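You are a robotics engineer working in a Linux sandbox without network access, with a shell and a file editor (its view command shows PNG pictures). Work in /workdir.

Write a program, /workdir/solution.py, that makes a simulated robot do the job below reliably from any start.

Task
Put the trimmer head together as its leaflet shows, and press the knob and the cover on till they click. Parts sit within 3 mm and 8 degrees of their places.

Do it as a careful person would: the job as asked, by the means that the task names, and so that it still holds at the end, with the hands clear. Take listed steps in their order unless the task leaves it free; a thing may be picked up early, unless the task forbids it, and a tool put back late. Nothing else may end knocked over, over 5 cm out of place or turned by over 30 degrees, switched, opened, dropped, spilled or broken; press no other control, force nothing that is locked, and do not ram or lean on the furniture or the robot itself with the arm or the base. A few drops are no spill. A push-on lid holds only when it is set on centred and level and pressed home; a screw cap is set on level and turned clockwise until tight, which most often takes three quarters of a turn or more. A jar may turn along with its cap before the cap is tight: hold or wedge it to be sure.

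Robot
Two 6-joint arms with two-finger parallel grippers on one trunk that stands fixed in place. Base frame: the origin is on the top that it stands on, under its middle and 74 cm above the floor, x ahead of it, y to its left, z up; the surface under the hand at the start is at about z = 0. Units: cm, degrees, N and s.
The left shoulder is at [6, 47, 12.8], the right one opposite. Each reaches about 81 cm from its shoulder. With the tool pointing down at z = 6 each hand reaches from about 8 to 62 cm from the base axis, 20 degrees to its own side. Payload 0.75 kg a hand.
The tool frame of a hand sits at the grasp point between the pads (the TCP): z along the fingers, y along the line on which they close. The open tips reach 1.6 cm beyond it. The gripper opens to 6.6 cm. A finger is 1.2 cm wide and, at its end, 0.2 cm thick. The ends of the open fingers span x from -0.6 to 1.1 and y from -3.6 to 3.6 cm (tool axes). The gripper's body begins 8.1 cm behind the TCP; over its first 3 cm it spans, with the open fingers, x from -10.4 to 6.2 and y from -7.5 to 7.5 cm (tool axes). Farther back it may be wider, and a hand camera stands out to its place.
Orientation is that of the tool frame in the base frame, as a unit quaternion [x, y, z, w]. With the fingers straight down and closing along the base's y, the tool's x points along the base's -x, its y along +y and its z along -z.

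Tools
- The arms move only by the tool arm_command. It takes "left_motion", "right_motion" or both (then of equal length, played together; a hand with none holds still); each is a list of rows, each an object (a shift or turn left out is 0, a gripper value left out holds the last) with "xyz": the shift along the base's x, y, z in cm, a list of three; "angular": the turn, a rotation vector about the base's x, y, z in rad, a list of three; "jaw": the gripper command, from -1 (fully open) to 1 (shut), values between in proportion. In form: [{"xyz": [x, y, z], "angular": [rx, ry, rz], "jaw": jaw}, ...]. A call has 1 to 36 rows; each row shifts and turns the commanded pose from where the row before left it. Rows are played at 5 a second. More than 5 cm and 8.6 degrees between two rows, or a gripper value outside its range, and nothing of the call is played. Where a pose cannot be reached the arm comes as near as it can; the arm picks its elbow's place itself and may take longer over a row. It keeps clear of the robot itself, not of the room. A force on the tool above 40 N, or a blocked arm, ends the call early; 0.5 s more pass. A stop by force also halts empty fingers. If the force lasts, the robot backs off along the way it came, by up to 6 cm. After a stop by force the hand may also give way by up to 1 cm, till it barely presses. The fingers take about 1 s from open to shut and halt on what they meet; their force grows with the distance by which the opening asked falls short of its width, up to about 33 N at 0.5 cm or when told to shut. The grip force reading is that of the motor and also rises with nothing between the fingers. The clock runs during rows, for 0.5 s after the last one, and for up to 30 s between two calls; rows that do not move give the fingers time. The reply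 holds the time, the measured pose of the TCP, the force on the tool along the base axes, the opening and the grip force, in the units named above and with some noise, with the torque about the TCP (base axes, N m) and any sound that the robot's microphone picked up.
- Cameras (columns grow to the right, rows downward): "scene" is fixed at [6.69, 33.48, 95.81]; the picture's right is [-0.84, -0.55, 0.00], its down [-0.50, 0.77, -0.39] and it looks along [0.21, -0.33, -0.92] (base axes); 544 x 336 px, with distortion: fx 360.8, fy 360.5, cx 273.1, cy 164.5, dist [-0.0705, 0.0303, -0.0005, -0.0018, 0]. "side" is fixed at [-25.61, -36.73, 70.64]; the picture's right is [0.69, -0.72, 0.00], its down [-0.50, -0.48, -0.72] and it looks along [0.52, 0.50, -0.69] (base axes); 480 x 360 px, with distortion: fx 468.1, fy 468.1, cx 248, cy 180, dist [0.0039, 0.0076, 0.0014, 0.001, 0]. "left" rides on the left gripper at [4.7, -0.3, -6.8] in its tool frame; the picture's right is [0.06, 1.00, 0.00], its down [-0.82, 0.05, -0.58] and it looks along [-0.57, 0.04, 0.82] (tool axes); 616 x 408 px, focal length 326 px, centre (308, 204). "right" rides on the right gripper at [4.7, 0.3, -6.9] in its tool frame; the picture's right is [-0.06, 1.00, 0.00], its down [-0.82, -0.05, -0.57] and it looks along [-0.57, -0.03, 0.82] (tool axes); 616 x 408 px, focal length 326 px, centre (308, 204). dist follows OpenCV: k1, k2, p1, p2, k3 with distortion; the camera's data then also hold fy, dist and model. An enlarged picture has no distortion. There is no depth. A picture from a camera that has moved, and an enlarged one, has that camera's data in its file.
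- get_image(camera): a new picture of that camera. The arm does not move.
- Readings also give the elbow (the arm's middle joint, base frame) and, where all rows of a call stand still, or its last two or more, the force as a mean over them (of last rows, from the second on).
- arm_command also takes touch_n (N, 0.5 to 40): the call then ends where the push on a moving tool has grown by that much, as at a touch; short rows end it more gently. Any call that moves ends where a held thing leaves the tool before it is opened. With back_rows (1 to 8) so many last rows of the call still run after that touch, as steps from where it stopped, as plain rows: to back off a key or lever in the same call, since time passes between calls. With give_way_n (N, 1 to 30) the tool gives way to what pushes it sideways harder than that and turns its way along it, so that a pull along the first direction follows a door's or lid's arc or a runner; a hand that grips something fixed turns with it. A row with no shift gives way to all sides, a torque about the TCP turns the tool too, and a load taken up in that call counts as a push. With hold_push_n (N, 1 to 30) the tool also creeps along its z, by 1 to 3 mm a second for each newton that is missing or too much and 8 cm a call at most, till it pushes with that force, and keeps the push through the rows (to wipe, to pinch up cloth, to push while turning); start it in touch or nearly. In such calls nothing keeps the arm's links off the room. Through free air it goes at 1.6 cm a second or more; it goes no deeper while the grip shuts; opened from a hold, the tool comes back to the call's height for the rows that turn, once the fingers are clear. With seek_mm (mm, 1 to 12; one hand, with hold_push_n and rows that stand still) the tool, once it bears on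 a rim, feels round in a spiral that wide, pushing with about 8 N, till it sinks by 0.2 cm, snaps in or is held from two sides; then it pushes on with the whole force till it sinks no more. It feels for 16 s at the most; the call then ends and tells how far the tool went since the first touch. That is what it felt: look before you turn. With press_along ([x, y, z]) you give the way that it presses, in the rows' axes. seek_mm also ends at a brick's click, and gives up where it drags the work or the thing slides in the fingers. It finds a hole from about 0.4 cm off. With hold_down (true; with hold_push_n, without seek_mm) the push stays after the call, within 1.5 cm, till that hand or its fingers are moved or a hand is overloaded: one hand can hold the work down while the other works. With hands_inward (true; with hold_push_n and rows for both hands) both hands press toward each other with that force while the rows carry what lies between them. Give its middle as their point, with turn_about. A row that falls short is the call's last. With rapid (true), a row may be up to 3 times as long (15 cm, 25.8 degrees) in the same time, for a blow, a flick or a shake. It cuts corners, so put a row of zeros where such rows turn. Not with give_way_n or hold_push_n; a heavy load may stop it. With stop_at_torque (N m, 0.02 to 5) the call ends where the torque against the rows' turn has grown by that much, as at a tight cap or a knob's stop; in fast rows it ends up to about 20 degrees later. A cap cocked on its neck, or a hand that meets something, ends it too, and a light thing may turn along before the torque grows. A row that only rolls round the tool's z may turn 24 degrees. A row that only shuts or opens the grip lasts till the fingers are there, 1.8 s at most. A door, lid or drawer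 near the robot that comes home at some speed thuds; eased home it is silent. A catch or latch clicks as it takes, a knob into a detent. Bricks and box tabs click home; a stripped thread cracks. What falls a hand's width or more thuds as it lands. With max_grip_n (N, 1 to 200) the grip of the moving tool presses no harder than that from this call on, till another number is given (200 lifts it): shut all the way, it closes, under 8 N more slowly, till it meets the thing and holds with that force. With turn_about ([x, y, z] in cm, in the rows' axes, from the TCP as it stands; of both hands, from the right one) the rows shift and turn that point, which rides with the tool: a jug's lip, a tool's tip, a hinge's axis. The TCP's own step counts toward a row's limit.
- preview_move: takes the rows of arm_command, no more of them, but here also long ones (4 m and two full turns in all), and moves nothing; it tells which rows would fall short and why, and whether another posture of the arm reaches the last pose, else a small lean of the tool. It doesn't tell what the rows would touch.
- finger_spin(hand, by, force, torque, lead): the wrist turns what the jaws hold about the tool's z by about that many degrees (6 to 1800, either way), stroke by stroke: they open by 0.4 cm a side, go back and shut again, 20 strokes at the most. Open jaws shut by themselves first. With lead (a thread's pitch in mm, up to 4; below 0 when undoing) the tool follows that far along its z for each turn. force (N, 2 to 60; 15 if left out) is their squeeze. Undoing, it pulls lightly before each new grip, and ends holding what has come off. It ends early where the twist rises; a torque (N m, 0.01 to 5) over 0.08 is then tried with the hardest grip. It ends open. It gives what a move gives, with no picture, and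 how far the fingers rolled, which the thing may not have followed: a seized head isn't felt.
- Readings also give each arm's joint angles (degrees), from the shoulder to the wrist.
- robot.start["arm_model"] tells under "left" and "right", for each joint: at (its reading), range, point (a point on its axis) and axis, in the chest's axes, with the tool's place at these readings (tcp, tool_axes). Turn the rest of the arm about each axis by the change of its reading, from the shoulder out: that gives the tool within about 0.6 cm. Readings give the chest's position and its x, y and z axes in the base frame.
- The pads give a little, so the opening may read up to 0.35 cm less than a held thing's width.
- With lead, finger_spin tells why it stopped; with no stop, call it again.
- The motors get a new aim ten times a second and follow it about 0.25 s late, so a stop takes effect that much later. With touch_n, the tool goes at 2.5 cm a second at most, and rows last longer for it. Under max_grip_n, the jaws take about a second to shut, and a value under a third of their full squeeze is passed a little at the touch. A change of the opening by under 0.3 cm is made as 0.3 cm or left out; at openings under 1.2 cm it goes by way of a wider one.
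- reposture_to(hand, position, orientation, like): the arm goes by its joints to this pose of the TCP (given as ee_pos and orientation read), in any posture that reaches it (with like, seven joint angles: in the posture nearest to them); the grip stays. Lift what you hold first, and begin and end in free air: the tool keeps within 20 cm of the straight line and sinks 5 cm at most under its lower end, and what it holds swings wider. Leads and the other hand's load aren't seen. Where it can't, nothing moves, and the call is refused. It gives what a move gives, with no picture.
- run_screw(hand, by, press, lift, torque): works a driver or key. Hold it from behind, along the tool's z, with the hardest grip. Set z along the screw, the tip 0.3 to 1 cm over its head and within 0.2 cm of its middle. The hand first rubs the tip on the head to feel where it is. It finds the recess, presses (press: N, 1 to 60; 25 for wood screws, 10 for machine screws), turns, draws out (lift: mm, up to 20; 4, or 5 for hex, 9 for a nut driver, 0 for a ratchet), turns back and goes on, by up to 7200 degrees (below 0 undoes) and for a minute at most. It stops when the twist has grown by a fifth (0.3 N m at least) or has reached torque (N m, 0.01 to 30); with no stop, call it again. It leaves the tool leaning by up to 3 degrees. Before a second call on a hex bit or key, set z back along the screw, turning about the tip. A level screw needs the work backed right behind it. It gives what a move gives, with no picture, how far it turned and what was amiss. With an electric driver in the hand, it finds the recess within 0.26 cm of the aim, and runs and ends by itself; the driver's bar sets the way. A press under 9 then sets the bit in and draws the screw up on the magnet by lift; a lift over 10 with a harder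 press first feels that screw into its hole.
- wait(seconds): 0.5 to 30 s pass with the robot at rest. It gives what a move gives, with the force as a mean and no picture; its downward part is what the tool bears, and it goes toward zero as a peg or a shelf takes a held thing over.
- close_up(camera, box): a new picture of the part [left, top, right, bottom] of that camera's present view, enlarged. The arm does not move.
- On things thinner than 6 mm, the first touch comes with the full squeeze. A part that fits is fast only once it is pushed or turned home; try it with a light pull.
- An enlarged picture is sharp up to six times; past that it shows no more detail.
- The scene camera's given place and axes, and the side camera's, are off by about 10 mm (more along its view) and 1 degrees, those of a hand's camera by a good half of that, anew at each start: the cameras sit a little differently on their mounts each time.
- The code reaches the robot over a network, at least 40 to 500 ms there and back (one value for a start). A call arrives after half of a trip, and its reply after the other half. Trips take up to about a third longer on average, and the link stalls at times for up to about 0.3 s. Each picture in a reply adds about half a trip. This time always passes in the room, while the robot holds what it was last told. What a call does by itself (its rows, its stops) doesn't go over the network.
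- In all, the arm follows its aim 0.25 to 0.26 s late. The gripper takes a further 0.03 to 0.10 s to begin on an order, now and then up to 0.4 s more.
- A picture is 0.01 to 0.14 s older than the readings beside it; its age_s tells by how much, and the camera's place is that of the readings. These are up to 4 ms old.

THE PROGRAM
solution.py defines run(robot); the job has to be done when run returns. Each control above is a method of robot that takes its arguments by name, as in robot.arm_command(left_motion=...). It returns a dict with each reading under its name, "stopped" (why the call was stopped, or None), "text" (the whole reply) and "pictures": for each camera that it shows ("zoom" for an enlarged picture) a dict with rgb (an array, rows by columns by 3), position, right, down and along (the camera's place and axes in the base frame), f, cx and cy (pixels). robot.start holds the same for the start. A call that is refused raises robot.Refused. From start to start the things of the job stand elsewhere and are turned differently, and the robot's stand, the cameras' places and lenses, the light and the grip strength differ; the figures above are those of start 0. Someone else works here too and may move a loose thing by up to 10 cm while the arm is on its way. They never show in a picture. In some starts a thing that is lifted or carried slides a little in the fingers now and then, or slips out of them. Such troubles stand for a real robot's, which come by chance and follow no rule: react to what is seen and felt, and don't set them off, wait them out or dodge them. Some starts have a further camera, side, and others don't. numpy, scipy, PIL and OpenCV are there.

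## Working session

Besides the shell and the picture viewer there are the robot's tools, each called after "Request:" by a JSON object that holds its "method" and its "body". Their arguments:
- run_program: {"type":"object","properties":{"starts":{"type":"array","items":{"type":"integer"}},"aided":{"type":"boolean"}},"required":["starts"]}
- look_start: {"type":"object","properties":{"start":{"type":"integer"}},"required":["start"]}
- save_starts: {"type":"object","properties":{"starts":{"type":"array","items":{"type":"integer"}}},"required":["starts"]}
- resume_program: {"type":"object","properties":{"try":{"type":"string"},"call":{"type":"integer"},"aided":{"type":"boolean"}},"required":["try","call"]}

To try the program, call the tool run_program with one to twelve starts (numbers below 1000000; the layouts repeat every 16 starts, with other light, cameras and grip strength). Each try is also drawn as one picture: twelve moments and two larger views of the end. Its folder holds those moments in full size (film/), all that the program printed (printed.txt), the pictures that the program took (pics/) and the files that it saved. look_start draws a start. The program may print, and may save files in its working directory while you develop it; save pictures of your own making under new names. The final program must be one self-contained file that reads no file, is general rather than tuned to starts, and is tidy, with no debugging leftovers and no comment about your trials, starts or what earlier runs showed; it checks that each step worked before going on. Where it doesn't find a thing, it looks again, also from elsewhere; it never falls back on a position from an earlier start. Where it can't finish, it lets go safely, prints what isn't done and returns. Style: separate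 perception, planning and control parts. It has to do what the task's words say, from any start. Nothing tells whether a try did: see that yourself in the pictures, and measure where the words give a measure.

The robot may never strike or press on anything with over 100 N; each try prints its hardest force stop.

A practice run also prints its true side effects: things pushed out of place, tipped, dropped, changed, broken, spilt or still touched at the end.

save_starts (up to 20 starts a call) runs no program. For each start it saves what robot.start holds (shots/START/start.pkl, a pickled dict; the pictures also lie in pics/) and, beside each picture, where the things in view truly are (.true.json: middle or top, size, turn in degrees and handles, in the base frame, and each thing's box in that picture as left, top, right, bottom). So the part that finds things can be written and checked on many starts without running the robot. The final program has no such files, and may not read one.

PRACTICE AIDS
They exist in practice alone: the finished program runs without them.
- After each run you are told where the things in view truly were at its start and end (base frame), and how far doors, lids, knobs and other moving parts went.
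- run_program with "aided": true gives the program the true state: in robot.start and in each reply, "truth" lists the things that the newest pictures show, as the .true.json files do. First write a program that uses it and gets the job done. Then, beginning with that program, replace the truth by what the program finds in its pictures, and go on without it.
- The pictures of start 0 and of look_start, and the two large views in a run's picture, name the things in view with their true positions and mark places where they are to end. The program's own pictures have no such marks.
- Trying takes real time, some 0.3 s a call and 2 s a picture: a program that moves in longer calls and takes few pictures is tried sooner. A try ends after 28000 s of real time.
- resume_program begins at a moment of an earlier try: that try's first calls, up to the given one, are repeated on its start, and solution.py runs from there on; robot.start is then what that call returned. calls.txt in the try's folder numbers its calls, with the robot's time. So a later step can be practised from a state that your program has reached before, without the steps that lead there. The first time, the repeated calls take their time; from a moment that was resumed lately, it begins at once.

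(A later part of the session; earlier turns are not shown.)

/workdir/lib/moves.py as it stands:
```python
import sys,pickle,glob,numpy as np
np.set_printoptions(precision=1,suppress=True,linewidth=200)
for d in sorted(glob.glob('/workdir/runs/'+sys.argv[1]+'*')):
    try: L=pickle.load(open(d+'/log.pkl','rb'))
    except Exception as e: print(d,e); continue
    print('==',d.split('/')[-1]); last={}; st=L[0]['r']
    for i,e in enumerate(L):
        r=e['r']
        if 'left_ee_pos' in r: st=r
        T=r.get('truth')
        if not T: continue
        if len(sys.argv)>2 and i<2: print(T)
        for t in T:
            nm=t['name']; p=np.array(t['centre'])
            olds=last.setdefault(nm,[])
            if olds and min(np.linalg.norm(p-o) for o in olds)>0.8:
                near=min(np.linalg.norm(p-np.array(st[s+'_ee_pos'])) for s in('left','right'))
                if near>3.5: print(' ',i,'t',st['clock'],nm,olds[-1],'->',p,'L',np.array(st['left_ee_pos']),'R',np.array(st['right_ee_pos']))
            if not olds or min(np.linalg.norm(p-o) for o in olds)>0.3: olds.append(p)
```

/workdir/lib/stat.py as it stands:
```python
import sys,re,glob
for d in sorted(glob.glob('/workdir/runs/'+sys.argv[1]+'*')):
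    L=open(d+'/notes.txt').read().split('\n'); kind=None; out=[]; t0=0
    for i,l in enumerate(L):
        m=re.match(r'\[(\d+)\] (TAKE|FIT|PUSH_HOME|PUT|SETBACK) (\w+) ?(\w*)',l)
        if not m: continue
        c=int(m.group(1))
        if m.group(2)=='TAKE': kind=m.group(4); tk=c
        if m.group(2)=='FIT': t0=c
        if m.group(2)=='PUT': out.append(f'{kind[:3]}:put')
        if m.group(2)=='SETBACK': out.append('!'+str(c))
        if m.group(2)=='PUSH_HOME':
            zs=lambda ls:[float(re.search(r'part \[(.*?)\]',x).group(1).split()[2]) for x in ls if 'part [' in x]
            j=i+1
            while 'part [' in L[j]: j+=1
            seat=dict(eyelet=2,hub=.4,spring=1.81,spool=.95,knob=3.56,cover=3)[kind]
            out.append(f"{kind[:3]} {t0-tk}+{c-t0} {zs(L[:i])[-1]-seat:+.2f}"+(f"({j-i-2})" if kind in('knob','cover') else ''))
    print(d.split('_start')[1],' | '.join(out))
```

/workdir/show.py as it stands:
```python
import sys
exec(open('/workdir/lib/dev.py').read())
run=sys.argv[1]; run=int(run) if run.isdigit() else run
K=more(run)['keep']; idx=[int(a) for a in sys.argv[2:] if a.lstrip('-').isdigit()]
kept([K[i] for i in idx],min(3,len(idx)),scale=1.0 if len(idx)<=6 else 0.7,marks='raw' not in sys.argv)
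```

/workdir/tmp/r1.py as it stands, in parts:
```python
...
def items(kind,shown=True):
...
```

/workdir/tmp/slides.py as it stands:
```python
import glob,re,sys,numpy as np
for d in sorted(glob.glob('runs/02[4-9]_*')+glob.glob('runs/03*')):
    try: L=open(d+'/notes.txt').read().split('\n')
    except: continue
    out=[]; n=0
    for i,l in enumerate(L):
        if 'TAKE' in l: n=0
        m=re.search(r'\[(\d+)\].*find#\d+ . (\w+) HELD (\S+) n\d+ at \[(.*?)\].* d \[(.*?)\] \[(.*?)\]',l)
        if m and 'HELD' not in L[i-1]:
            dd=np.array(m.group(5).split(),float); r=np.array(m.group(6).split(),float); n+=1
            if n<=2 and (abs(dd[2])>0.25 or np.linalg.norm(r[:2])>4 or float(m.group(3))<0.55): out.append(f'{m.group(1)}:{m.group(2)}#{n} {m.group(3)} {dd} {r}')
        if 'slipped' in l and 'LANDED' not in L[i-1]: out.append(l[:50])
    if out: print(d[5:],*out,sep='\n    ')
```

Request:
{"method": "run_program", "body": {"starts": [43,49,59,65,75,81,91,97], "aided": true}}

```text
start 43: the program ran to its end; ended at 672 s after 426 calls; force stops 0; side effects: none; picture: runs/033_start43/film.png
truly, at the start (base frame, cm): trimmer head housing middle [25.8, 6.9, 1.9], turned -32.0 degrees; line eyelet middle [11.1, 29.5, 0.9], turned -71.0 degrees; line eyelet middle [36.3, 27.4, 0.9], turned -91.0 degrees; drive hub middle [22.3, 31.0, 1.1], turned 158.0 degrees; bump spring middle [45.6, 0.4, 1.3], turned -55.0 degrees; wound spool middle [41.9, 43.9, 2.2], turned 6.0 degrees; bump knob middle [21.4, -10.1, 1.4], turned 153.0 degrees; spool cover middle [43.7, -18.0, 1.3], turned 83.0 degrees; trimmer head leaflet middle [67.4, 7.6, 13.3], turned -84.0 degrees
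truly, at the end (base frame, cm): trimmer head housing middle [25.8, 6.7, 1.9], turned -34.0 degrees; line eyelet middle [21.7, 9.4, 2.9], turned -34.0 degrees; line eyelet middle [29.8, 4.0, 2.9], turned 146.0 degrees; bump spring middle [25.9, 6.8, 3.1], turned -32.0 degrees; wound spool middle [25.9, 6.7, 3.1], turned -44.0 degrees; bump knob middle [25.9, 6.7, 5.0], turned 164.0 degrees; spool cover middle [25.8, 6.7, 4.3], turned 147.0 degrees
The trimmer head is together.
calls 427 clock 593.5 cpu 91 MB 240 zeros [ 1.4  0.1 -0.5 -2.4 -2.2 -5.5] [ 0.2  0.2 -0.1 -2.6  1.3 -2.4]

start 49: the program ran to its end; ended at 857 s after 509 calls; force stops 0; side effects: none; picture: runs/033_start49/film.png
truly, at the start (base frame, cm): trimmer head housing middle [42.6, -3.3, 1.9], turned -144.0 degrees; line eyelet middle [47.8, 16.3, 0.9], turned 1.0 degrees; line eyelet middle [44.0, 12.2, 0.9], turned 146.0 degrees; drive hub middle [26.5, 26.7, 1.1], turned -114.0 degrees; bump spring middle [26.5, 12.5, 1.3], turned -118.0 degrees; wound spool middle [14.9, 8.1, 2.2], turned -93.0 degrees; bump knob middle [18.8, -10.4, 1.4], turned 20.0 degrees; spool cover middle [43.9, -19.7, 1.3], turned -31.0 degrees; trimmer head leaflet middle [64.9, 3.4, 13.3], turned -86.0 degrees
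truly, at the end (base frame, cm): trimmer head housing middle [41.8, -3.6, 1.9], turned -151.0 degrees; line eyelet middle [46.0, -1.3, 2.9], turned 29.0 degrees; line eyelet middle [37.6, -6.0, 2.9], turned -151.0 degrees; drive hub middle [41.8, -3.6, 1.5], turned -151.0 degrees; bump spring middle [41.7, -3.6, 3.1], turned -112.0 degrees; wound spool middle [41.8, -3.7, 3.1], turned -48.0 degrees; bump knob middle [41.8, -3.7, 5.0], turned 50.0 degrees; spool cover middle [41.8, -3.6, 4.3], turned 29.0 degrees
Taking a step up again: the housing is not where it was
The trimmer head is together.
calls 510 clock 715.1 cpu 91 MB 345 zeros [-0.9  0.  -0.   3.1  0.  -1.3] [-0.8 -0.4  0.1  2.   0.2  0.2]

start 59: the program ran to its end; ended at 765 s after 485 calls; force stops 0; side effects: none; picture: runs/033_start59/film.png
truly, at the start (base frame, cm): trimmer head housing middle [25.8, 6.9, 1.9], turned -32.0 degrees; line eyelet middle [11.1, 29.5, 0.9], turned -71.0 degrees; line eyelet middle [36.3, 27.4, 0.9], turned -91.0 degrees; drive hub middle [22.3, 31.0, 1.1], turned 158.0 degrees; bump spring middle [45.6, 0.4, 1.3], turned -55.0 degrees; wound spool middle [41.9, 43.9, 2.2], turned 6.0 degrees; bump knob middle [21.4, -10.1, 1.4], turned 153.0 degrees; spool cover middle [43.7, -18.0, 1.3], turned 83.0 degrees; trimmer head leaflet middle [67.4, 7.6, 13.3], turned -84.0 degrees
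truly, at the end (base frame, cm): trimmer head housing middle [26.0, 7.2, 1.9], turned -34.0 degrees; line eyelet middle [22.0, 9.9, 2.9], turned -34.0 degrees; line eyelet middle [30.0, 4.4, 2.9], turned 146.0 degrees; drive hub middle [26.0, 7.2, 1.5], turned 146.0 degrees; bump spring middle [26.0, 7.3, 3.1], turned -41.0 degrees; wound spool middle [26.1, 7.2, 3.1], turned -42.0 degrees; bump knob middle [26.1, 7.2, 5.0], turned 162.0 degrees; spool cover middle [26.0, 7.2, 4.3], turned 147.0 degrees
Taking a step up again: the knob is not where it was
The trimmer head is together.
calls 486 clock 681.3 cpu 98 MB 236 zeros [ 1.3 -0.1 -0.3 -2.4 -2.1 -4.8] [-0.2  0.6 -0.6 -2.5  1.7 -2.6]

start 65: the program ran to its end; ended at 675 s after 357 calls; force stops 0; side effects: none; picture: runs/033_start65/film.png
truly, at the start (base frame, cm): trimmer head housing middle [42.6, -3.3, 1.9], turned -144.0 degrees; line eyelet middle [47.8, 16.3, 0.9], turned 1.0 degrees; line eyelet middle [44.0, 12.2, 0.9], turned 146.0 degrees; drive hub middle [26.5, 26.7, 1.1], turned -114.0 degrees; bump spring middle [26.5, 12.5, 1.3], turned -118.0 degrees; wound spool middle [14.9, 8.1, 2.2], turned -93.0 degrees; bump knob middle [18.8, -10.4, 1.4], turned 20.0 degrees; spool cover middle [43.9, -19.7, 1.3], turned -31.0 degrees; trimmer head leaflet middle [64.9, 3.4, 13.3], turned -86.0 degrees
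truly, at the end (base frame, cm): trimmer head housing middle [42.0, -2.9, 1.9], turned -146.0 degrees; line eyelet middle [37.9, -5.6, 2.9], turned 33.0 degrees; line eyelet middle [46.0, -0.3, 2.9], turned -148.0 degrees; drive hub middle [26.5, 26.7, 1.1], turned -114.0 degrees; bump spring middle [26.5, 12.5, 1.3], turned -118.0 degrees; wound spool middle [14.9, 8.1, 2.2], turned -93.0 degrees; bump knob middle [18.8, -10.4, 1.4], turned 20.0 degrees; spool cover middle [43.9, -19.7, 1.3], turned -31.0 degrees
Taking a step up again: the eyelet is not in its seat
Giving up: the eyelet is nowhere to be seen
Not fitted: eyelet, hub, spring, spool, knob, cover
calls 358 clock 667.8 cpu 172 MB 243 zeros [-0.8 -0.  -0.1  3.  -0.1 -1. ] [-0.6 -0.3  0.2  2.   0.1  0.3]

start 75: the program ran to its end; ended at 667 s after 413 calls; force stops 0; side effects: none; picture: runs/033_start75/film.png
truly, at the start (base frame, cm): trimmer head housing middle [25.8, 6.9, 1.9], turned -32.0 degrees; line eyelet middle [11.1, 29.5, 0.9], turned -71.0 degrees; line eyelet middle [36.3, 27.4, 0.9], turned -91.0 degrees; drive hub middle [22.3, 31.0, 1.1], turned 158.0 degrees; bump spring middle [45.6, 0.4, 1.3], turned -55.0 degrees; wound spool middle [41.9, 43.9, 2.2], turned 6.0 degrees; bump knob middle [21.4, -10.1, 1.4], turned 153.0 degrees; spool cover middle [43.7, -18.0, 1.3], turned 83.0 degrees; trimmer head leaflet middle [67.4, 7.6, 13.3], turned -84.0 degrees
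truly, at the end (base frame, cm): trimmer head housing middle [25.4, 7.5, 1.9], turned -34.0 degrees; line eyelet middle [29.4, 4.8, 2.9], turned -34.0 degrees; line eyelet middle [21.4, 10.3, 2.9], turned 146.0 degrees; drive hub middle [25.4, 7.5, 1.5], turned 146.0 degrees; bump spring middle [25.4, 7.5, 3.1], turned -30.0 degrees; wound spool middle [25.4, 7.5, 3.1], turned -51.0 degrees; bump knob middle [25.4, 7.5, 5.0], turned 163.0 degrees; spool cover middle [25.4, 7.5, 4.3], turned 147.0 degrees
The trimmer head is together.
calls 414 clock 591.3 cpu 80 MB 236 zeros [ 1.6  0.1 -0.4 -2.5 -2.2 -5.2] [ 0.1  0.3 -0.1 -2.6  1.3 -2.3]

start 81: the program ran to its end; ended at 740 s after 460 calls; force stops 0; side effects: none; picture: runs/033_start81/film.png
truly, at the start (base frame, cm): trimmer head housing middle [42.6, -3.3, 1.9], turned -144.0 degrees; line eyelet middle [47.8, 16.3, 0.9], turned 1.0 degrees; line eyelet middle [44.0, 12.2, 0.9], turned 146.0 degrees; drive hub middle [26.5, 26.7, 1.1], turned -114.0 degrees; bump spring middle [26.5, 12.5, 1.3], turned -118.0 degrees; wound spool middle [14.9, 8.1, 2.2], turned -93.0 degrees; bump knob middle [18.8, -10.4, 1.4], turned 20.0 degrees; spool cover middle [43.9, -19.7, 1.3], turned -31.0 degrees; trimmer head leaflet middle [64.9, 3.4, 13.3], turned -86.0 degrees
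truly, at the end (base frame, cm): trimmer head housing middle [42.6, -3.1, 1.9], turned -143.0 degrees; line eyelet middle [38.7, -6.1, 2.9], turned -143.0 degrees; drive hub middle [42.6, -3.2, 1.5], turned 157.0 degrees; wound spool middle [42.5, -3.2, 3.1], turned -41.0 degrees; bump knob middle [42.5, -3.2, 5.0], turned -4.0 degrees; spool cover middle [42.6, -3.1, 4.3], turned 37.0 degrees
The trimmer head is together.
calls 461 clock 586.5 cpu 92 MB 348 zeros [-0.9 -0.1 -0.   3.  -0.  -1.5] [-0.6 -0.3  0.2  2.   0.1  0.3]

start 91: the program ran to its end; ended at 679 s after 422 calls; force stops 0; side effects: none; picture: runs/033_start91/film.png
truly, at the start (base frame, cm): trimmer head housing middle [25.8, 6.9, 1.9], turned -32.0 degrees; line eyelet middle [11.1, 29.5, 0.9], turned -71.0 degrees; line eyelet middle [36.3, 27.4, 0.9], turned -91.0 degrees; drive hub middle [22.3, 31.0, 1.1], turned 158.0 degrees; bump spring middle [45.6, 0.4, 1.3], turned -55.0 degrees; wound spool middle [41.9, 43.9, 2.2], turned 6.0 degrees; bump knob middle [21.4, -10.1, 1.4], turned 153.0 degrees; spool cover middle [43.7, -18.0, 1.3], turned 83.0 degrees; trimmer head leaflet middle [67.4, 7.6, 13.3], turned -84.0 degrees
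truly, at the end (base frame, cm): trimmer head housing middle [25.6, 7.2, 1.9], turned -35.0 degrees; line eyelet middle [21.6, 10.0, 2.9], turned -35.0 degrees; line eyelet middle [29.6, 4.4, 2.9], turned 144.0 degrees; drive hub middle [25.6, 7.2, 1.5], turned 145.0 degrees; bump spring middle [25.6, 7.2, 3.1], turned -42.0 degrees; wound spool middle [25.6, 7.2, 3.1], turned -46.0 degrees; bump knob middle [25.6, 7.2, 5.0], turned 162.0 degrees; spool cover middle [25.6, 7.2, 4.3], turned 146.0 degrees
The trimmer head is together.
calls 423 clock 595.9 cpu 79 MB 237 zeros [ 1.5  0.1 -0.6 -2.4 -2.2 -5.5] [ 0.1  0.4 -0.1 -2.5  1.3 -2.4]

start 97: the program ran to its end; ended at 1609 s after 1000 calls; force stops 0; side effects: th eyelet0 is still touched; picture: runs/033_start97/film.png
truly, at the start (base frame, cm): trimmer head housing middle [42.6, -3.3, 1.9], turned -144.0 degrees; line eyelet middle [47.8, 16.3, 0.9], turned 1.0 degrees; line eyelet middle [44.0, 12.2, 0.9], turned 146.0 degrees; drive hub middle [26.5, 26.7, 1.1], turned -114.0 degrees; bump spring middle [26.5, 12.5, 1.3], turned -118.0 degrees; wound spool middle [14.9, 8.1, 2.2], turned -93.0 degrees; bump knob middle [18.8, -10.4, 1.4], turned 20.0 degrees; spool cover middle [43.9, -19.7, 1.3], turned -31.0 degrees; trimmer head leaflet middle [64.9, 3.4, 13.3], turned -86.0 degrees
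truly, at the end (base frame, cm): trimmer head housing middle [41.9, -2.6, 1.9], turned -140.0 degrees; line eyelet middle [45.7, 0.7, 5.2], turned 40.0 degrees; line eyelet middle [45.6, 0.5, 2.9], turned -141.0 degrees; drive hub middle [26.5, 26.7, 1.1], turned -114.0 degrees; bump spring middle [26.5, 12.5, 1.3], turned -118.0 degrees; wound spool middle [14.9, 8.1, 2.2], turned -93.0 degrees; bump knob middle [18.8, -10.4, 1.4], turned 20.0 degrees; spool cover middle [43.9, -19.7, 1.3], turned -31.0 degrees; trimmer head leaflet middle [64.9, 3.4, 13.3], turned -86.0 degrees
Taking a step up again: the eyelet is not in its seat
Taking a step up again: the eyelet is not where it was
Taking a step up again: the eyelet does not go in
Taking a step up again: the eyelet does not go in
t.seat = self.fit(arm, seat)
                ~~~~~~~~^^^^^^^^^^^
  File "solution.py", line 1948, in g
    _note(name.upper(), *[getattr(x, 'side', None) or getattr(getattr(x, 'kind', None), 'name', '') for x in a], f'cpu {time.process_time():.0f}'); return f(self, *a, **k)
                                                                                                                                                           ~^^^^^^^^^^^^^^^
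  File "solution.py", line 1836, in fit
    arm.settle(goal(kind.entry + 0.25, first, shift), load.hold[:3, 3], 0.04, 0.15, 10)
    ~~~~~~~~~~^^^^^^^^^^^^^^^^^^^^^^^^^^^^^^^^^^^^^^^^^^^^^^^^^^^^^^^^^^^^^^^^^^^^^^^^^
  File "solution.py", line 1430, in settle
    self.follow([self.trimmed(target, point)], free=free)
    ~~~~~~~~~~~^^^^^^^^^^^^^^^^^^^^^^^^^^^^^^^^^^^^^^^^^^
  File "solution.py", line 1942, in _fo
    before, bias = a.angles, 0; _follow(a, path, opening, free)
                                ~~~~~~~^^^^^^^^^^^^^^^^^^^^^^^^
  File "solution.py", line 1390, in follow
    self.play(aims + [aims[-1] + self.FLICK, aims[-1]], opening)
    ~~~~~~~~~^^^^^^^^^^^^^^^^^^^^^^^^^^^^^^^^^^^^^^^^^^^^^^^^^^^
  File "solution.py", line 1922, in g
    r = f(self, *a, **k); show(self, r, *a, **k); return r
                          ~~~~^^^^^^^^^^^^^^^^^^
  File "solution.py", line 1935, in _play
    if len(LOG.log) > LIMIT: raise RuntimeError('call limit')
                             ^^^^^^^^^^^^^^^^^^^^^^^^^^^^^^^^
RuntimeError: call limit

calls 1001 clock 1608.8 cpu 316 MB 397 zeros [-0.9 -0.1 -0.   3.1 -0.  -1.3] [-0.7 -0.3  0.3  2.   0.1  0.1]
```

```bash
cd /workdir && for s in 65 97; do grep -n "not in its seat" -B26 -A22 runs/033_start$s/notes.txt | cut -c1-165; echo; done; python3 lib/stat.py 033; sed -i "s/glob.glob('runs\/02\[4-9\]_\*')+glob.glob('runs\/03\*')/glob.glob('runs\/'+sys.argv[1]+'*')/" tmp/slides.py; python3 tmp/slides.py 033; python3 lib/moves.py 033 | grep -v "  0 t"
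```

```text
214-[179]     l 3r tip [38.12 -6.05  4.53] w0.89 [0.7, 0.4, -2.0]  part [38.26 -6.09  3.92] t0.2 y-143.9 
215-[180]     l 3r tip [37.97 -6.07  4.53] w0.89 [-2.6, 4.7, -1.9]  part [38.12 -6.11  3.92] t0.4 y-144.2 
216-[181]     l 3r tip [38.15 -6.05  4.58] w0.89 [-0.4, 1.2, -2.1]  part [38.29 -6.09  3.97] t0.3 y-143.5 
217-[182]     l 3r tip [38.   -6.18  4.6 ] w0.89 [5.6, -11.0, -0.3]  part [38.14 -6.22  3.99] t0.5 y-144.3 
218-[183]     l 6r tip [38.09 -5.98  4.31] w0.89 [3.4, -4.5, 1.0]  part [38.24 -6.02  3.7 ] t0.1 y-144.0 
219-[184]     l 6r tip [38.04 -5.87  3.95] w0.89 [-4.9, 8.3, 0.8]  part [38.18 -5.9   3.34] t0.3 y-143.7 
220-[185]     l 7r tip [38.06 -5.86  3.47] w0.89 [0.4, -1.0, 1.4]  part [38.2  -5.89  2.86] t0.2 y-143.6 
221-[186]     l 7r tip [38.13 -6.02  3.31] w0.89 [-2.0, 1.2, 1.1]  part [38.27 -6.05  2.7 ] t0.2 y-143.8 
222-[187]     l 6r tip [38.12 -6.02  3.17] w0.89 [-2.1, 6.3, 0.9]  part [38.27 -6.05  2.56] t0.2 y-143.7 
223-[188]     l 4r tip [37.91 -5.72  2.62] w0.89 [1.5, -2.6, 2.2]  part [38.05 -5.75  2.01] t0.9 y-144.1 
224-[190]   find#108 l eyelet HELD 0.81 n188 at [37.94 -5.76  2.01] yaw -143.8 d [-0.    0.01  0.01] [-0.2 -0.1  0.3]
225-[190]   find#109 l eyelet HELD 0.81 n188 at [37.94 -5.76  2.01] yaw -143.8 d [-0.    0.01  0.01] [-0.2 -0.1  0.3]
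226-[190]   find#110 l housing TRAC 0.80 n286 at [41.97 -3.08  0.01] yaw 34.1 d [-0.14  0.13  0.01] [-0.  -0.  -2.1]
227-[190] PUSH_HOME left  cpu 44
228-[191]     l 4r tip [37.9  -5.78  2.6 ] w0.89 [5.6, -9.9, 5.9]  part [38.04 -5.81  2.  ] t0.2 y-146.0 
229-[192]     l 4r tip [37.83 -5.69  2.61] w0.89 [0.2, -0.6, -2.1]  part [37.97 -5.72  2.  ] t0.2 y-146.0 
230-[192] LET_GO left cpu 44
231-[193]     l 6r tip [37.78 -5.75  2.65] w2.28 [-0.8, 0.1, -1.6]  
232-[194]     l 6r tip [37.75 -5.74  5.18] w2.28 [-0.8, -0.4, -4.1]  
233-[194] SITS left eyelet cpu 44
234-[195]     l 19r tip [41.4  -0.38 14.14] w6.6 [4.1, -8.5, -1.1]  
235-[197]   find#111 l housing TRAC 0.82 n562 at [41.97 -3.03  0.01] yaw -146.7 d [-0.    0.06  0.01] [  0.1  -0.1 179.3]
236-[198]   find#112 l eyelet SEAT 0.00 n0 at [46.02 -0.36  2.  ] yaw 33.3 d [ 0. -0.  0.] [-0. -0.  0.]
237-[199]     l 4r tip [41.13 -1.59 10.26] w6.6 [1.5, -1.1, 1.9]  
238-[201]   find#113 l housing TRAC 0.81 n526 at [41.96 -3.03  0.  ] yaw -146.6 d [-0.   -0.01  0.  ] [0.1 0.1 0. ]
239-[202]   find#114 l eyelet SEAT 0.00 n0 at [46.01 -0.37  2.  ] yaw 33.4 d [ 0. -0.  0.] [-0. -0.  0.]
240:[202] SETBACK the eyelet is not in its seat
241-[202] RECOVER cpu 47
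242-[203]     l 6r tip [41.12 -1.61 10.21] w6.6 [-1.6, 3.7, 1.0]  
243-[204]     r 6r tip [ 27.51 -47.04  26.37] w6.6 [-0.4, -0.2, 0.2]  
244-[204] RUMMAGE eyelet cpu 47
245-[205]     l 4r tip [41.68 -0.3  14.37] w6.6 [9.5, -14.5, 3.2]  
246-[207]   find#115 l housing TRAC 0.82 n591 at [41.96 -3.02  0.01] yaw -146.6 d [-0.    0.02  0.01] [0.1 0.  0. ]
247-[208]   find#116 l eyelet PROP 0.90 n31 at [46.04 -0.32  1.95] yaw -147.6 d [ 0.03  0.03 -0.05] [ 2.  -1.3 -1. ]
248-[209]   find#117 l eyelet REST 0.33 n151 at [38.19 -5.1   0.41] yaw 33.9 d [-1.35 -0.48  0.01] [ 0.  -0.  33.9]
249-[209]   find#118 l eyelet PROP 0.39 n185 at [39.63 -6.44  2.45] yaw 60.5 d [ 0.09 -1.82  1.65] [-7.9  2.5 60.4]
250-[209]   find#119 l eyelet REST 0.31 n130 at [37.82 -4.81  1.4 ] yaw 33.3 d [-0.82 -0.2   0.51] [ 81.9 -44.2 -44.2]
251-[210]   find#120 l eyelet REST 0.36 n50 at [41.14 -8.22  0.4 ] yaw 81.4 d [-0.24 -2.36  0.  ] [ 0.  -0.  81.4]
252-[210]   find#121 l eyelet PROP 0.38 n197 at [41.71 -6.9   2.82] yaw 85.0 d [ 0.33 -1.04  2.02] [-3.3  7.2 84.9]
253-[210]   find#122 l eyelet REST 0.36 n100 at [41.1  -8.95  0.89] yaw 81.5 d [ 0.62 -3.09  0.01] [ 0.  -0.  81.5]
254-[211]   find#123 l eyelet REST 0.24 n97 at [43.36 -7.77  0.4 ] yaw 121.3 d [-0.19 -2.33  0.  ] [  0.   -0.  121.3]
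255-[211]   find#124 l eyelet PROP 0.36 n206 at [43.22 -7.05  2.34] yaw 102.7 d [-0.34 -1.61  1.54] [ -5.6   2.5 102.6]
256-[211]   find#125 l eyelet REST 0.26 n121 at [42.4  -7.97  1.4 ] yaw 105.2 d [-0.26 -2.53  0.51] [89.4 11.9 11.9]
257-[212]   find#126 l eyelet REST 0.25 n107 at [46.68 -3.99  0.4 ] yaw 162.1 d [ 1.88 -0.39  0.  ] [  0.   -0.  162.1]
258-[212]   find#127 l eyelet PROP 0.36 n109 at [46.63 -4.39  1.92] yaw 159.1 d [ 1.83 -0.79  1.12] [-20.2   9.8 157.7]
259-[212]   find#128 l eyelet REST 0.21 n147 at [46.08 -4.59  1.4 ] yaw 152.7 d [ 2.17 -0.99  0.51] [80.1 48.8 48.8]
260-[213]   find#129 l eyelet REST 0.21 n172 at [45.31 -1.33  0.4 ] yaw 29.4 d [ 0.93  0.09 -0.  ] [-0.   0.1 29.4]
261-[213]   find#130 l eyelet PROP 0.25 n150 at [45.44 -1.63  0.46] yaw 32.5 d [ 1.06 -0.21 -0.34] [-1.6  2.9 32.5]
262-[213]   find#131 l eyelet REST 0.18 n218 at [44.62 -2.74  0.89] yaw 31.8 d [ 1.14 -1.32 -0.  ] [-0.   0.1 31.8]

134-[116]   find#71 l housing TRAC 0.79 n242 at [42.63 -3.3   0.02] yaw 36.1 d [-0.01  0.01  0.02] [ 0.  0. -0.]
135-[117]     l 5r tip [46.64 -0.61  5.2 ] w0.9 [2.4, -3.2, 3.0]  part [46.54 -0.56  3.97] t0.3 y-144.3 
136-[118]     l 3r tip [46.57 -0.42  5.24] w0.9 [-0.8, 1.4, -1.2]  part [46.47 -0.36  4.01] t0.3 y-143.7 
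137-[119]     l 3r tip [46.69 -0.55  5.25] w0.9 [3.1, -3.4, 0.6]  part [46.59 -0.5   4.03] t0.3 y-144.0 
138-[120]     l 3r tip [46.58 -0.43  5.16] w0.9 [-5.1, 5.8, -2.7]  part [46.47 -0.38  3.93] t0.3 y-143.9 
139-[121]     l 3r tip [46.65 -0.48  5.2 ] w0.9 [-2.6, 2.3, -1.1]  part [46.54 -0.43  3.98] t0.1 y-143.4 
140-[122]     l 6r tip [46.48 -0.42  4.73] w0.9 [-6.5, 8.7, -1.3]  part [46.37 -0.37  3.5 ] t0.2 y-144.2 
141-[123]     l 7r tip [46.62 -0.59  4.22] w0.9 [0.8, -0.9, 2.4]  part [46.52 -0.54  2.99] t0.2 y-144.3 
142-[124]     l 7r tip [46.5  -0.39  3.71] w0.9 [-5.0, 5.3, -0.4]  part [46.39 -0.34  2.48] t0.3 y-143.8 
143-[125]     l 7r tip [46.67 -0.57  3.2 ] w0.9 [-3.8, 3.3, 1.1]  part [46.56 -0.52  1.97] t0.1 y-144.0 
144-[127]   find#72 l eyelet HELD 0.86 n136 at [46.57 -0.52  2.01] yaw -144.3 d [-0.01  0.    0.02] [-0.3 -0.3 -0.3]
145-[127]   find#73 l eyelet HELD 0.86 n136 at [46.57 -0.52  2.01] yaw -144.3 d [-0.01  0.    0.02] [-0.3 -0.3 -0.3]
146-[127]   find#74 l housing TRAC 0.76 n179 at [42.62 -3.3   0.02] yaw 35.9 d [-0.01 -0.01  0.02] [ 0.  -0.  -0.3]
147-[127] PUSH_HOME left  cpu 34
148-[128]     l 4r tip [46.59 -0.51  3.15] w0.9 [-7.0, 8.1, 4.4]  part [46.48 -0.44  1.94] t0.2 y-144.5 
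149-[129]     l 4r tip [46.58 -0.5   3.2 ] w0.9 [-5.1, 6.0, 0.1]  part [46.46 -0.42  1.99] t0.3 y-144.5 
150-[129] LET_GO left cpu 34
151-[130]     l 6r tip [46.66 -0.6   3.25] w2.27 [-1.3, 2.1, -1.1]  
152-[131]     l 5r tip [46.73 -0.62  4.98] w2.27 [-0.4, -0.1, -3.9]  
153-[131] SITS left eyelet cpu 34
154-[132]     l 17r tip [41.96 -0.1  13.01] w6.59 [9.2, -12.5, 2.0]  
155-[134]   find#75 l housing TRAC 0.81 n537 at [42.58 -3.3   0.01] yaw 36.0 d [-0.04  0.    0.01] [-0.  -0.   0.2]
156-[135]   find#76 l eyelet SEAT 0.00 n0 at [46.5  -0.45  2.  ] yaw -144.0 d [-0.  0. -0.] [-0.  0.  0.]
157-[136]     l 4r tip [41.54 -1.28  8.73] w6.59 [1.2, -2.7, 2.4]  
158-[138]   find#77 l housing TRAC 0.83 n481 at [42.57 -3.32  0.03] yaw 36.0 d [-0.02 -0.02  0.03] [ 0. -0. -0.]
159-[139]   find#78 l eyelet SEAT 0.00 n0 at [46.49 -0.47  2.  ] yaw -144.0 d [0. 0. 0.] [-0.  0.  0.]
160:[139] SETBACK the eyelet is not in its seat
161-[139] RECOVER cpu 36
162-[140]     l 6r tip [41.46 -1.32  8.59] w6.59 [1.3, -3.4, 2.8]  
163-[141]     l 7r tip [41.55 -1.48 11.63] w6.59 [7.1, -10.7, 2.8]  
164-[142]     r 6r tip [ 27.51 -46.98  26.44] w6.59 [0.2, 0.6, -0.9]  
165-[142] RUMMAGE eyelet cpu 36
166-[143]     l 3r tip [41.73  0.16 12.51] w6.59 [3.1, -4.1, -1.4]  
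167-[145]   find#79 l housing TRAC 0.81 n541 at [42.59 -3.3   0.  ] yaw 36.1 d [0.02 0.03 0.  ] [0. 0. 0.]
168-[146]   find#80 l eyelet PROP 0.90 n19 at [46.4  -0.47  2.01] yaw -144.3 d [-0.11 -0.03  0.01] [  4.3   2.3 179.6]
169-[147]   find#81 l eyelet PROP 0.36 n275 at [39.14 -5.16  2.21] yaw 34.4 d [0.47 0.99 0.21] [ 6.1 -3.4 -1.6]
170-[148]   find#82 l eyelet REST 0.23 n173 at [43.4  -1.78  0.4 ] yaw 157.9 d [-1.53 -0.19 -0.  ] [ -0.   -0.  157.9]
171-[148]   find#83 l eyelet PROP 0.23 n171 at [46.45 -2.23  1.69] yaw 36.3 d [ 1.52 -0.64  0.89] [-7.8  0.9 36.2]
172-[148]   find#84 l eyelet REST 0.19 n190 at [46.42 -3.17  0.9 ] yaw 124.1 d [ 2.38 -1.58  0.01] [  0.    0.1 124.1]
173-[149]   find#85 l eyelet REST 0.30 n154 at [42.85 -2.67  0.41] yaw 154.0 d [-0.19 -2.24  0.01] [ -0.   0. 154.]
174-[149]   find#86 l eyelet PROP 0.40 n185 at [42.84 -2.32  2.61] yaw 141.3 d [-0.2  -1.89  1.81] [ -1.7   9.8 141. ]
175-[149]   find#87 l eyelet REST 0.27 n208 at [41.85 -2.3   1.4 ] yaw 90.7 d [-0.29 -1.87  0.51] [90.   0.5  0.5]
176-[150]   find#88 l eyelet REST 0.24 n98 at [39.01 -0.8   0.4 ] yaw 140.4 d [-1.87  0.16  0.  ] [  0.   -0.  140.4]
177-[150]   find#89 l eyelet PROP 0.40 n133 at [38.83 -0.62  1.97] yaw 144.0 d [-2.06  0.33  1.17] [ 13.5   1.6 143.5]
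178-[150]   find#90 l eyelet REST 0.34 n144 at [38.89  0.23  1.4 ] yaw -2.1 d [-1.09  1.18  0.51] [ 68.3 -70.8 -70.8]
179-[151]   find#91 l eyelet REST 0.31 n148 at [38.4  -2.12  0.4 ] yaw 3.1 d [-1.32  0.73  0.  ] [-0.   0.   3.1]
180-[151]   find#92 l eyelet PROP 0.36 n181 at [38.05 -2.82  2.09] yaw -5.8 d [-1.68  0.02  1.29] [ 2.3  9.1 -5.8]
181-[151]   find#93 l eyelet REST 0.28 n206 at [38.53 -1.14  1.39] yaw 1.2 d [-0.3   1.7   0.51] [ 69.8 -68.4 -68.4]
182-[152]   find#94 l eyelet REST 0.34 n163 at [38.95 -5.93  0.4 ] yaw 33.7 d [-1.29 -0.92  0.  ] [ 0.  -0.  33.7]

43 eye 14+20 -0.10 | eye 13+20 -0.11 | hub 13+19 +0.14 | spr 20+23 +0.12 | spo 13+21 +0.07 | kno 15+22 +0.10(4) | cov 12+26 +0.15(5)
49 eye 13+44 +0.08 | eye 13+26 +0.05 | hub:put | !262 | hub:put | hub 15+30 +0.08 | spr 14+25 +0.00 | spo 14+23 +0.05 | kno 14+24 +0.10(4) | cov 10+16 +0.09(5)
59 eye 14+42 +0.06 | eye 13+27 +0.05 | hub 13+21 +0.08 | spr 22+23 +0.16 | spo 12+20 +0.09 | !380 | kno 14+21 +0.15(4) | cov 11+30 +0.16(4)
65 eye 13+20 +0.00 | eye 13+39 +0.01 | !202
75 eye 13+31 +0.19 | eye 13+19 -0.10 | hub 13+25 +0.13 | spr 16+24 +0.07 | spo 15+25 +0.07 | kno 13+20 +0.12(5) | cov 12+22 +0.19(5)
81 eye 13+17 +0.12 | eye 13+28 -0.06 | hub:put | hub 13+24 +0.07 | spr 17+16 -0.03 | spo 10+23 +0.00 | kno 17+32 +0.11(5) | cov 10+28 +0.16(5)
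91 eye 13+27 +0.13 | eye 13+18 +0.09 | hub 13+23 +0.00 | spr 21+23 +0.06 | spo 14+31 +0.14 | kno 14+24 +0.12(5) | cov 12+28 +0.15(5)
97 eye 16+20 -0.03 | !139 | !304 | !721 | eye:put | !876 | eye:put | eye:put
033_start49
    164:eyelet#2 0.82 [ 0.04 -0.06  0.01] [-3.5 -2.5  0. ]
033_start75
    291:spool#1 0.81 [-0.    0.   -1.04] [ 0.2  0.2 -0. ]
033_start81
    369:knob#1 0.80 [-0.13 -0.1  -1.34] [-2.7  2.  -0. ]
== 033_start43
== 033_start49
== 033_start59
  377 t 591.8 bump knob [ 21.4 -10.1   1.4] -> [26.9 -5.3  1.4] L [22.  -9.1  5.1] R [ 28.2 -46.5  28.4]
== 033_start65
== 033_start75
  288 t 481.9 wound spool [42.1 44.   3.6] -> [30.1 14.7  7.9] L [30.4 15.2 11.5] R [ 28.3 -46.4  28.1]
  292 t 485.3 wound spool [30.1 14.7  7.9] -> [25.5  7.7  8.9] L [25.9  8.3 12.4] R [ 28.3 -46.5  28.1]
  293 t 487.2 wound spool [25.5  7.7  8.9] -> [25.5  7.5  7.5] L [25.9  8.1 11. ] R [ 28.3 -46.5  28.1]
== 033_start81
  85 t 188.2 trimmer line spool [74.4 25.  58.2] -> [74.4 39.  58.2] L [59.9 40.5 24.2] R [ 28.1 -47.1  28.2]
== 033_start91
== 033_start97
  301 t 576.1 line eyelet [46.5 -0.4  2.9] -> [47.   9.   0.9] L [47.7 16.3  4.1] R [ 28.2 -47.2  28.1]
```

```bash
cd /workdir && python3 show.py 033_start65 111 113 115; grep -n "not where it was" -B26 runs/033_start49/notes.txt | cut -c1-165
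```

```text
268-[239]     r 3r tip [42.07 -3.09  3.34] w2.52 [0.7, 0.8, -1.1]  part [42.28 -3.05  2.61] t0.2 y-44.5 
269-[240]     r 3r tip [42.03 -3.01  3.08] w2.52 [6.7, 9.6, 0.9]  part [42.23 -2.97  2.35] t0.5 y-44.4 
270-[242]   find#111 r hub HELD 0.75 n482 at [42.25 -2.99  2.36] yaw -44.4 d [ 0.01 -0.    0.01] [-0.5 -1.4 -0. ]
271-[242]   find#112 r hub HELD 0.74 n482 at [42.25 -2.99  2.36] yaw -44.4 d [ 0.01 -0.    0.01] [-0.5 -1.4 -0. ]
272-[242]   find#113 r housing TRAC 0.81 n376 at [42.18 -3.03 -0.  ] yaw 32.6 d [-0.02 -0.   -0.  ] [0.1 0.1 0. ]
273-[243]     r 5r tip [41.97 -3.18  2.71] w2.52 [-9.2, -12.3, -0.3]  part [42.16 -3.14  1.99] t0.3 y-44.4 
274-[244]     r 3r tip [41.98 -3.    2.7 ] w2.52 [2.3, 2.2, -0.9]  part [42.18 -2.96  1.98] t0.2 y-44.2 
275-[245]     r 3r tip [41.95 -3.08  2.7 ] w2.52 [1.7, 3.4, -0.8]  part [42.15 -3.05  1.98] t0.1 y-44.4 
276-[246]     r 3r tip [41.9  -3.13  2.73] w2.52 [-2.3, -0.7, -0.9]  part [42.1  -3.09  2.01] t0.1 y-44.7 
277-[247]     r 3r tip [41.99 -3.03  2.75] w2.52 [1.3, 2.4, -0.3]  part [42.18 -2.99  2.03] t0.2 y-44.4 
278-[248]     r 3r tip [41.98 -3.06  2.77] w2.52 [-3.3, -3.7, -2.1]  part [42.18 -3.02  2.05] t0.1 y-44.4 
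279-[249]     r 3r tip [42.   -3.04  2.78] w2.52 [1.4, 2.9, -0.8]  part [42.19 -3.01  2.06] t0.1 y-44.2 
280-[250]     r 3r tip [42.08 -2.91  2.91] w2.52 [3.2, 3.9, 0.0]  part [42.28 -2.87  2.19] t0.5 y-44.4 
281-[251]     r 3r tip [41.94 -3.14  2.49] w2.52 [7.9, 11.8, 0.1]  part [42.14 -3.11  1.77] t0.1 y-44.4 
282-[252]     r 3r tip [42.   -3.09  2.85] w2.52 [-5.5, -7.3, -2.4]  part [42.19 -3.05  2.13] t0.1 y-44.3 
283-[253]     r 3r tip [42.09 -2.93  3.01] w2.52 [6.1, 9.6, 0.8]  part [42.29 -2.88  2.28] t0.5 y-44.4 
284-[254]     r 7r tip [42.05 -2.98  2.96] w2.52 [1.7, 4.5, 0.5]  part [42.25 -2.94  2.24] t0.4 y-44.4 
285-[255]     r 4r tip [41.75 -3.12  2.5 ] w2.52 [1.3, 3.3, 3.1]  part [41.93 -3.09  1.78] t0.8 y-44.3 
286-[256]     r 7r tip [42.01 -3.1   2.18] w2.52 [0.5, 1.0, -0.9]  part [42.21 -3.07  1.46] t0.1 y-44.4 
287-[257]     r 6r tip [42.1  -2.98  2.07] w2.52 [0.7, 2.3, 3.7]  part [42.29 -2.94  1.35] t0.3 y-44.3 
288-[258]     r 4r tip [42.02 -3.03  2.05] w2.52 [-2.3, -3.2, 4.9]  part [42.21 -3.    1.32] t0.1 y-44.3 
289-[259]     r 4r tip [42.09 -3.02  1.92] w2.52 [5.0, 7.4, 5.0]  part [42.28 -2.96  1.2 ] t0.2 y-40.4 
290-[260]     r 4r tip [41.77 -3.08  1.25] w2.52 [3.6, 4.9, 1.4]  part [41.94 -3.02  0.53] t0.9 y-36.2 
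291-[262]   find#114 r hub HELD 0.71 n470 at [41.87 -3.06  0.54] yaw -36.3 d [-0.07 -0.02  0.01] [-0.7  3.5 -0. ]
292-[262]   find#115 r hub HELD 0.71 n470 at [41.87 -3.06  0.54] yaw -36.3 d [-0.07 -0.02  0.01] [-0.7  3.5 -0. ]
293-[262]   find#116 r housing TRAC 0.45 n547 at [42.24 -3.21 -0.1 ] yaw 31.0 d [ 0.06 -0.18 -0.1 ] [-0.1  0.2 -1.6]
294:[262] SETBACK the housing is not where it was
```

View /workdir/tmp/m.png

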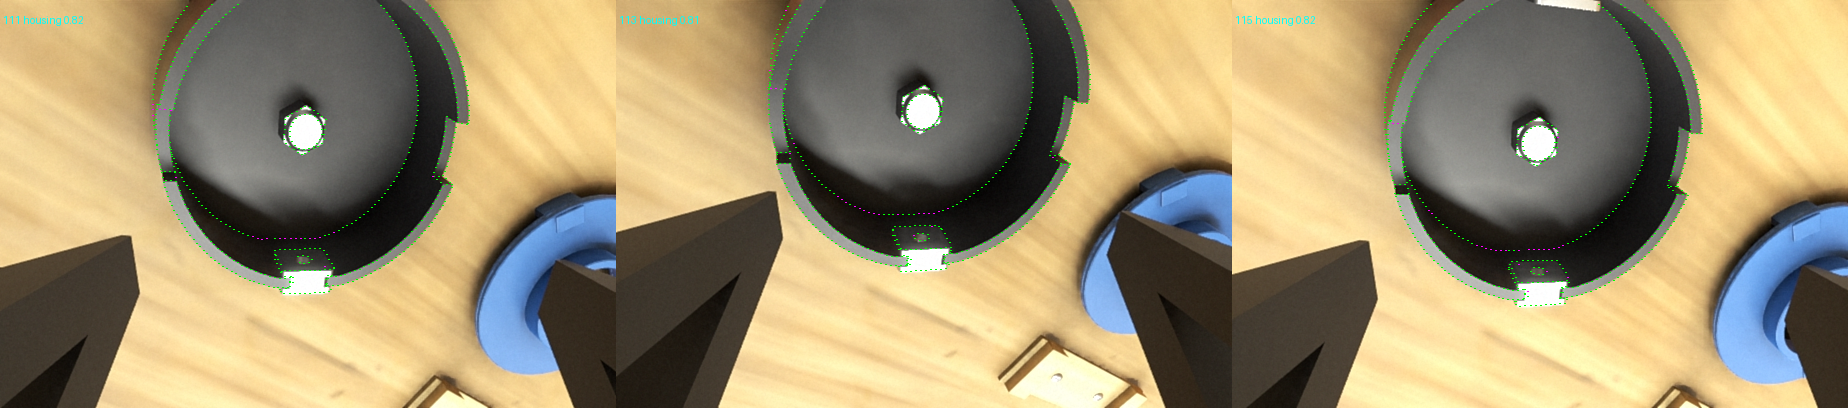

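```bash
cd /workdir && python3 - <<'EOF'
import pickle,numpy as np
for run,name,lo,hi in (('030_start17','cover',386,397),('027_start11','wound',358,368),('033_start75','wound',285,292),('033_start81','knob',363,370),('030_start27','wound',248,255)):
    L=pickle.load(open(f'/workdir/runs/{run}/log.pkl','rb')); print(run)
    for i in range(lo,hi):
        e=L[i]; T=e['r'].get('truth') or []
        rows=[v for k,v in e['kw'].items() if 'motion' in k]
        print('  ',i,e['name'],len(rows[0]) if rows else '',e['r'].get('clock'),e['r'].get('left_ee_pos'),e['r'].get('right_ee_pos'),[(t['centre'],t.get('tilt')) for t in T if name in t['name']],e['r'].get('stopped'))
EOF
```

```text
030_start17
   386 arm_command 6 737.9 [27.76, 47.6, 28.24] [43.9, -19.49, 3.79] [([43.9, -19.7, 1.3], 0)] None
   387 get_image  None None None [([43.9, -19.7, 1.3], 0)] None
   388 arm_command 5 740.4 [27.76, 47.6, 28.24] [43.87, -19.49, 5.18] [([43.8, -19.7, 2.7], 0)] None
   389 arm_command 16 742.9 [27.76, 47.6, 28.24] [45.82, -16.21, 9.49] [([43.7, -19.6, 1.3], 0)] stopped in row 5 (right hand): the held thing left the tool; the commanded pose is now the measured one
   390 arm_command 6 744.9 [27.76, 47.6, 28.24] [45.74, -16.3, 9.46] [([43.7, -19.6, 1.3], 0)] None
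   391 arm_command 6 747.3 [27.76, 47.6, 28.24] [45.69, -16.25, 9.44] [([43.7, -19.6, 1.3], 0)] None
   392 arm_command 7 749.5 [27.75, 47.6, 28.24] [45.55, -16.44, 12.05] [([43.7, -19.6, 1.3], 0)] None
   393 arm_command 19 754.3 [27.75, 47.6, 28.24] [27.8, -47.22, 28.17] [([43.7, -19.6, 1.3], 0)] None
   394 arm_command 27 760.6 [41.35, -0.07, 15.23] [27.82, -47.24, 28.25] [([43.7, -19.6, 1.3], 0)] None
   395 get_image  None None None [([43.7, -19.6, 1.3], 0)] None
   396 close_up  None None None [([43.7, -19.6, 1.3], 0)] None
027_start11
   358 arm_command 6 611.1 [42.43, 43.99, 4.66] [28.2, -46.55, 28.34] [([42.0, 44.1, 2.2], 0)] None
   359 get_image  None None None [([42.0, 44.1, 2.2], 0)] None
   360 close_up  None None None [([42.0, 44.1, 2.2], 0)] None
   361 arm_command 5 613.2 [42.4, 43.97, 5.97] [28.2, -46.56, 28.34] [([42.0, 44.1, 3.5], 0)] None
   362 arm_command 19 615.7 [40.31, 29.62, 8.5] [28.19, -46.56, 28.34] [([42.0, 37.0, 2.2], 0)] stopped in row 6 (left hand): the held thing left the tool; the commanded pose is now the measured one
   363 arm_command 6 617.7 [40.34, 29.63, 8.5] [28.2, -46.56, 28.34] [([42.0, 37.0, 2.2], 0)] None
   364 arm_command 7 619.7 [40.17, 29.63, 11.34] [28.2, -46.56, 28.34] [([42.0, 37.0, 2.2], 0)] None
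   365 arm_command 6 621.5 [40.2, 29.61, 11.39] [28.2, -46.56, 28.34] [([42.0, 37.0, 2.2], 0)] None
   366 arm_command 12 624.7 [26.49, 8.57, 15.15] [28.21, -46.56, 28.35] [([42.0, 37.0, 2.2], 0)] None
   367 get_image  None None None [([42.0, 37.0, 2.2], 0)] None
033_start75
   285 get_image  None None None [([42.0, 44.0, 2.2], 0)] None
   286 close_up  None None None [([42.0, 44.0, 2.2], 0)] None
   287 arm_command 5 477.1 [42.27, 43.97, 6.23] [28.3, -46.43, 28.1] [([42.1, 44.0, 3.6], 0)] None
   288 arm_command 19 481.9 [30.42, 15.18, 11.46] [28.28, -46.44, 28.09] [([30.1, 14.7, 7.9], 0)] None
   289 get_image  None None None [([30.1, 14.7, 7.9], 0)] None
   290 close_up  None None None [([30.1, 14.7, 7.9], 0)] None
   291 close_up  None None None [([30.1, 14.7, 7.9], 0)] None
033_start81
   363 get_image  None None None [([19.0, -10.4, 1.4], 0)] None
   364 close_up  None None None [([19.0, -10.4, 1.4], 0)] None
   365 arm_command 5 605.2 [28.01, 47.38, 28.11] [18.91, -10.3, 3.92] [([18.9, -10.4, 2.9], 0)] None
   366 arm_command 18 609.5 [28.0, 47.39, 28.11] [42.71, -2.82, 10.28] [([42.7, -3.0, 7.9], 4)] None
   367 get_image  None None None [([42.7, -3.0, 7.9], 4)] None
   368 close_up  None None None [([42.7, -3.0, 7.9], 4)] None
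   369 close_up  None None None [([42.7, -3.0, 7.9], 4)] None
030_start27
   248 arm_command 6 433.5 [42.17, 43.91, 4.45] [28.35, -46.28, 27.92] [([42.0, 43.9, 2.2], 0)] None
   249 get_image  None None None [([42.0, 43.9, 2.2], 0)] None
   250 arm_command 5 436.1 [42.1, 43.86, 5.8] [28.29, -46.28, 27.92] [([41.8, 43.9, 2.2], 0)] None
   251 arm_command 19 440.8 [30.19, 14.5, 11.26] [28.28, -46.29, 27.92] [([29.9, 14.0, 7.7], 0)] None
   252 get_image  None None None [([29.9, 14.0, 7.7], 0)] None
   253 arm_command 6 443.8 [30.2, 14.46, 11.28] [28.28, -46.3, 27.91] [([29.9, 14.0, 7.7], 0)] None
   254 arm_command 5 445.6 [30.16, 14.45, 12.79] [28.28, -46.3, 27.91] [([29.8, 14.0, 9.2], 0)] None
```

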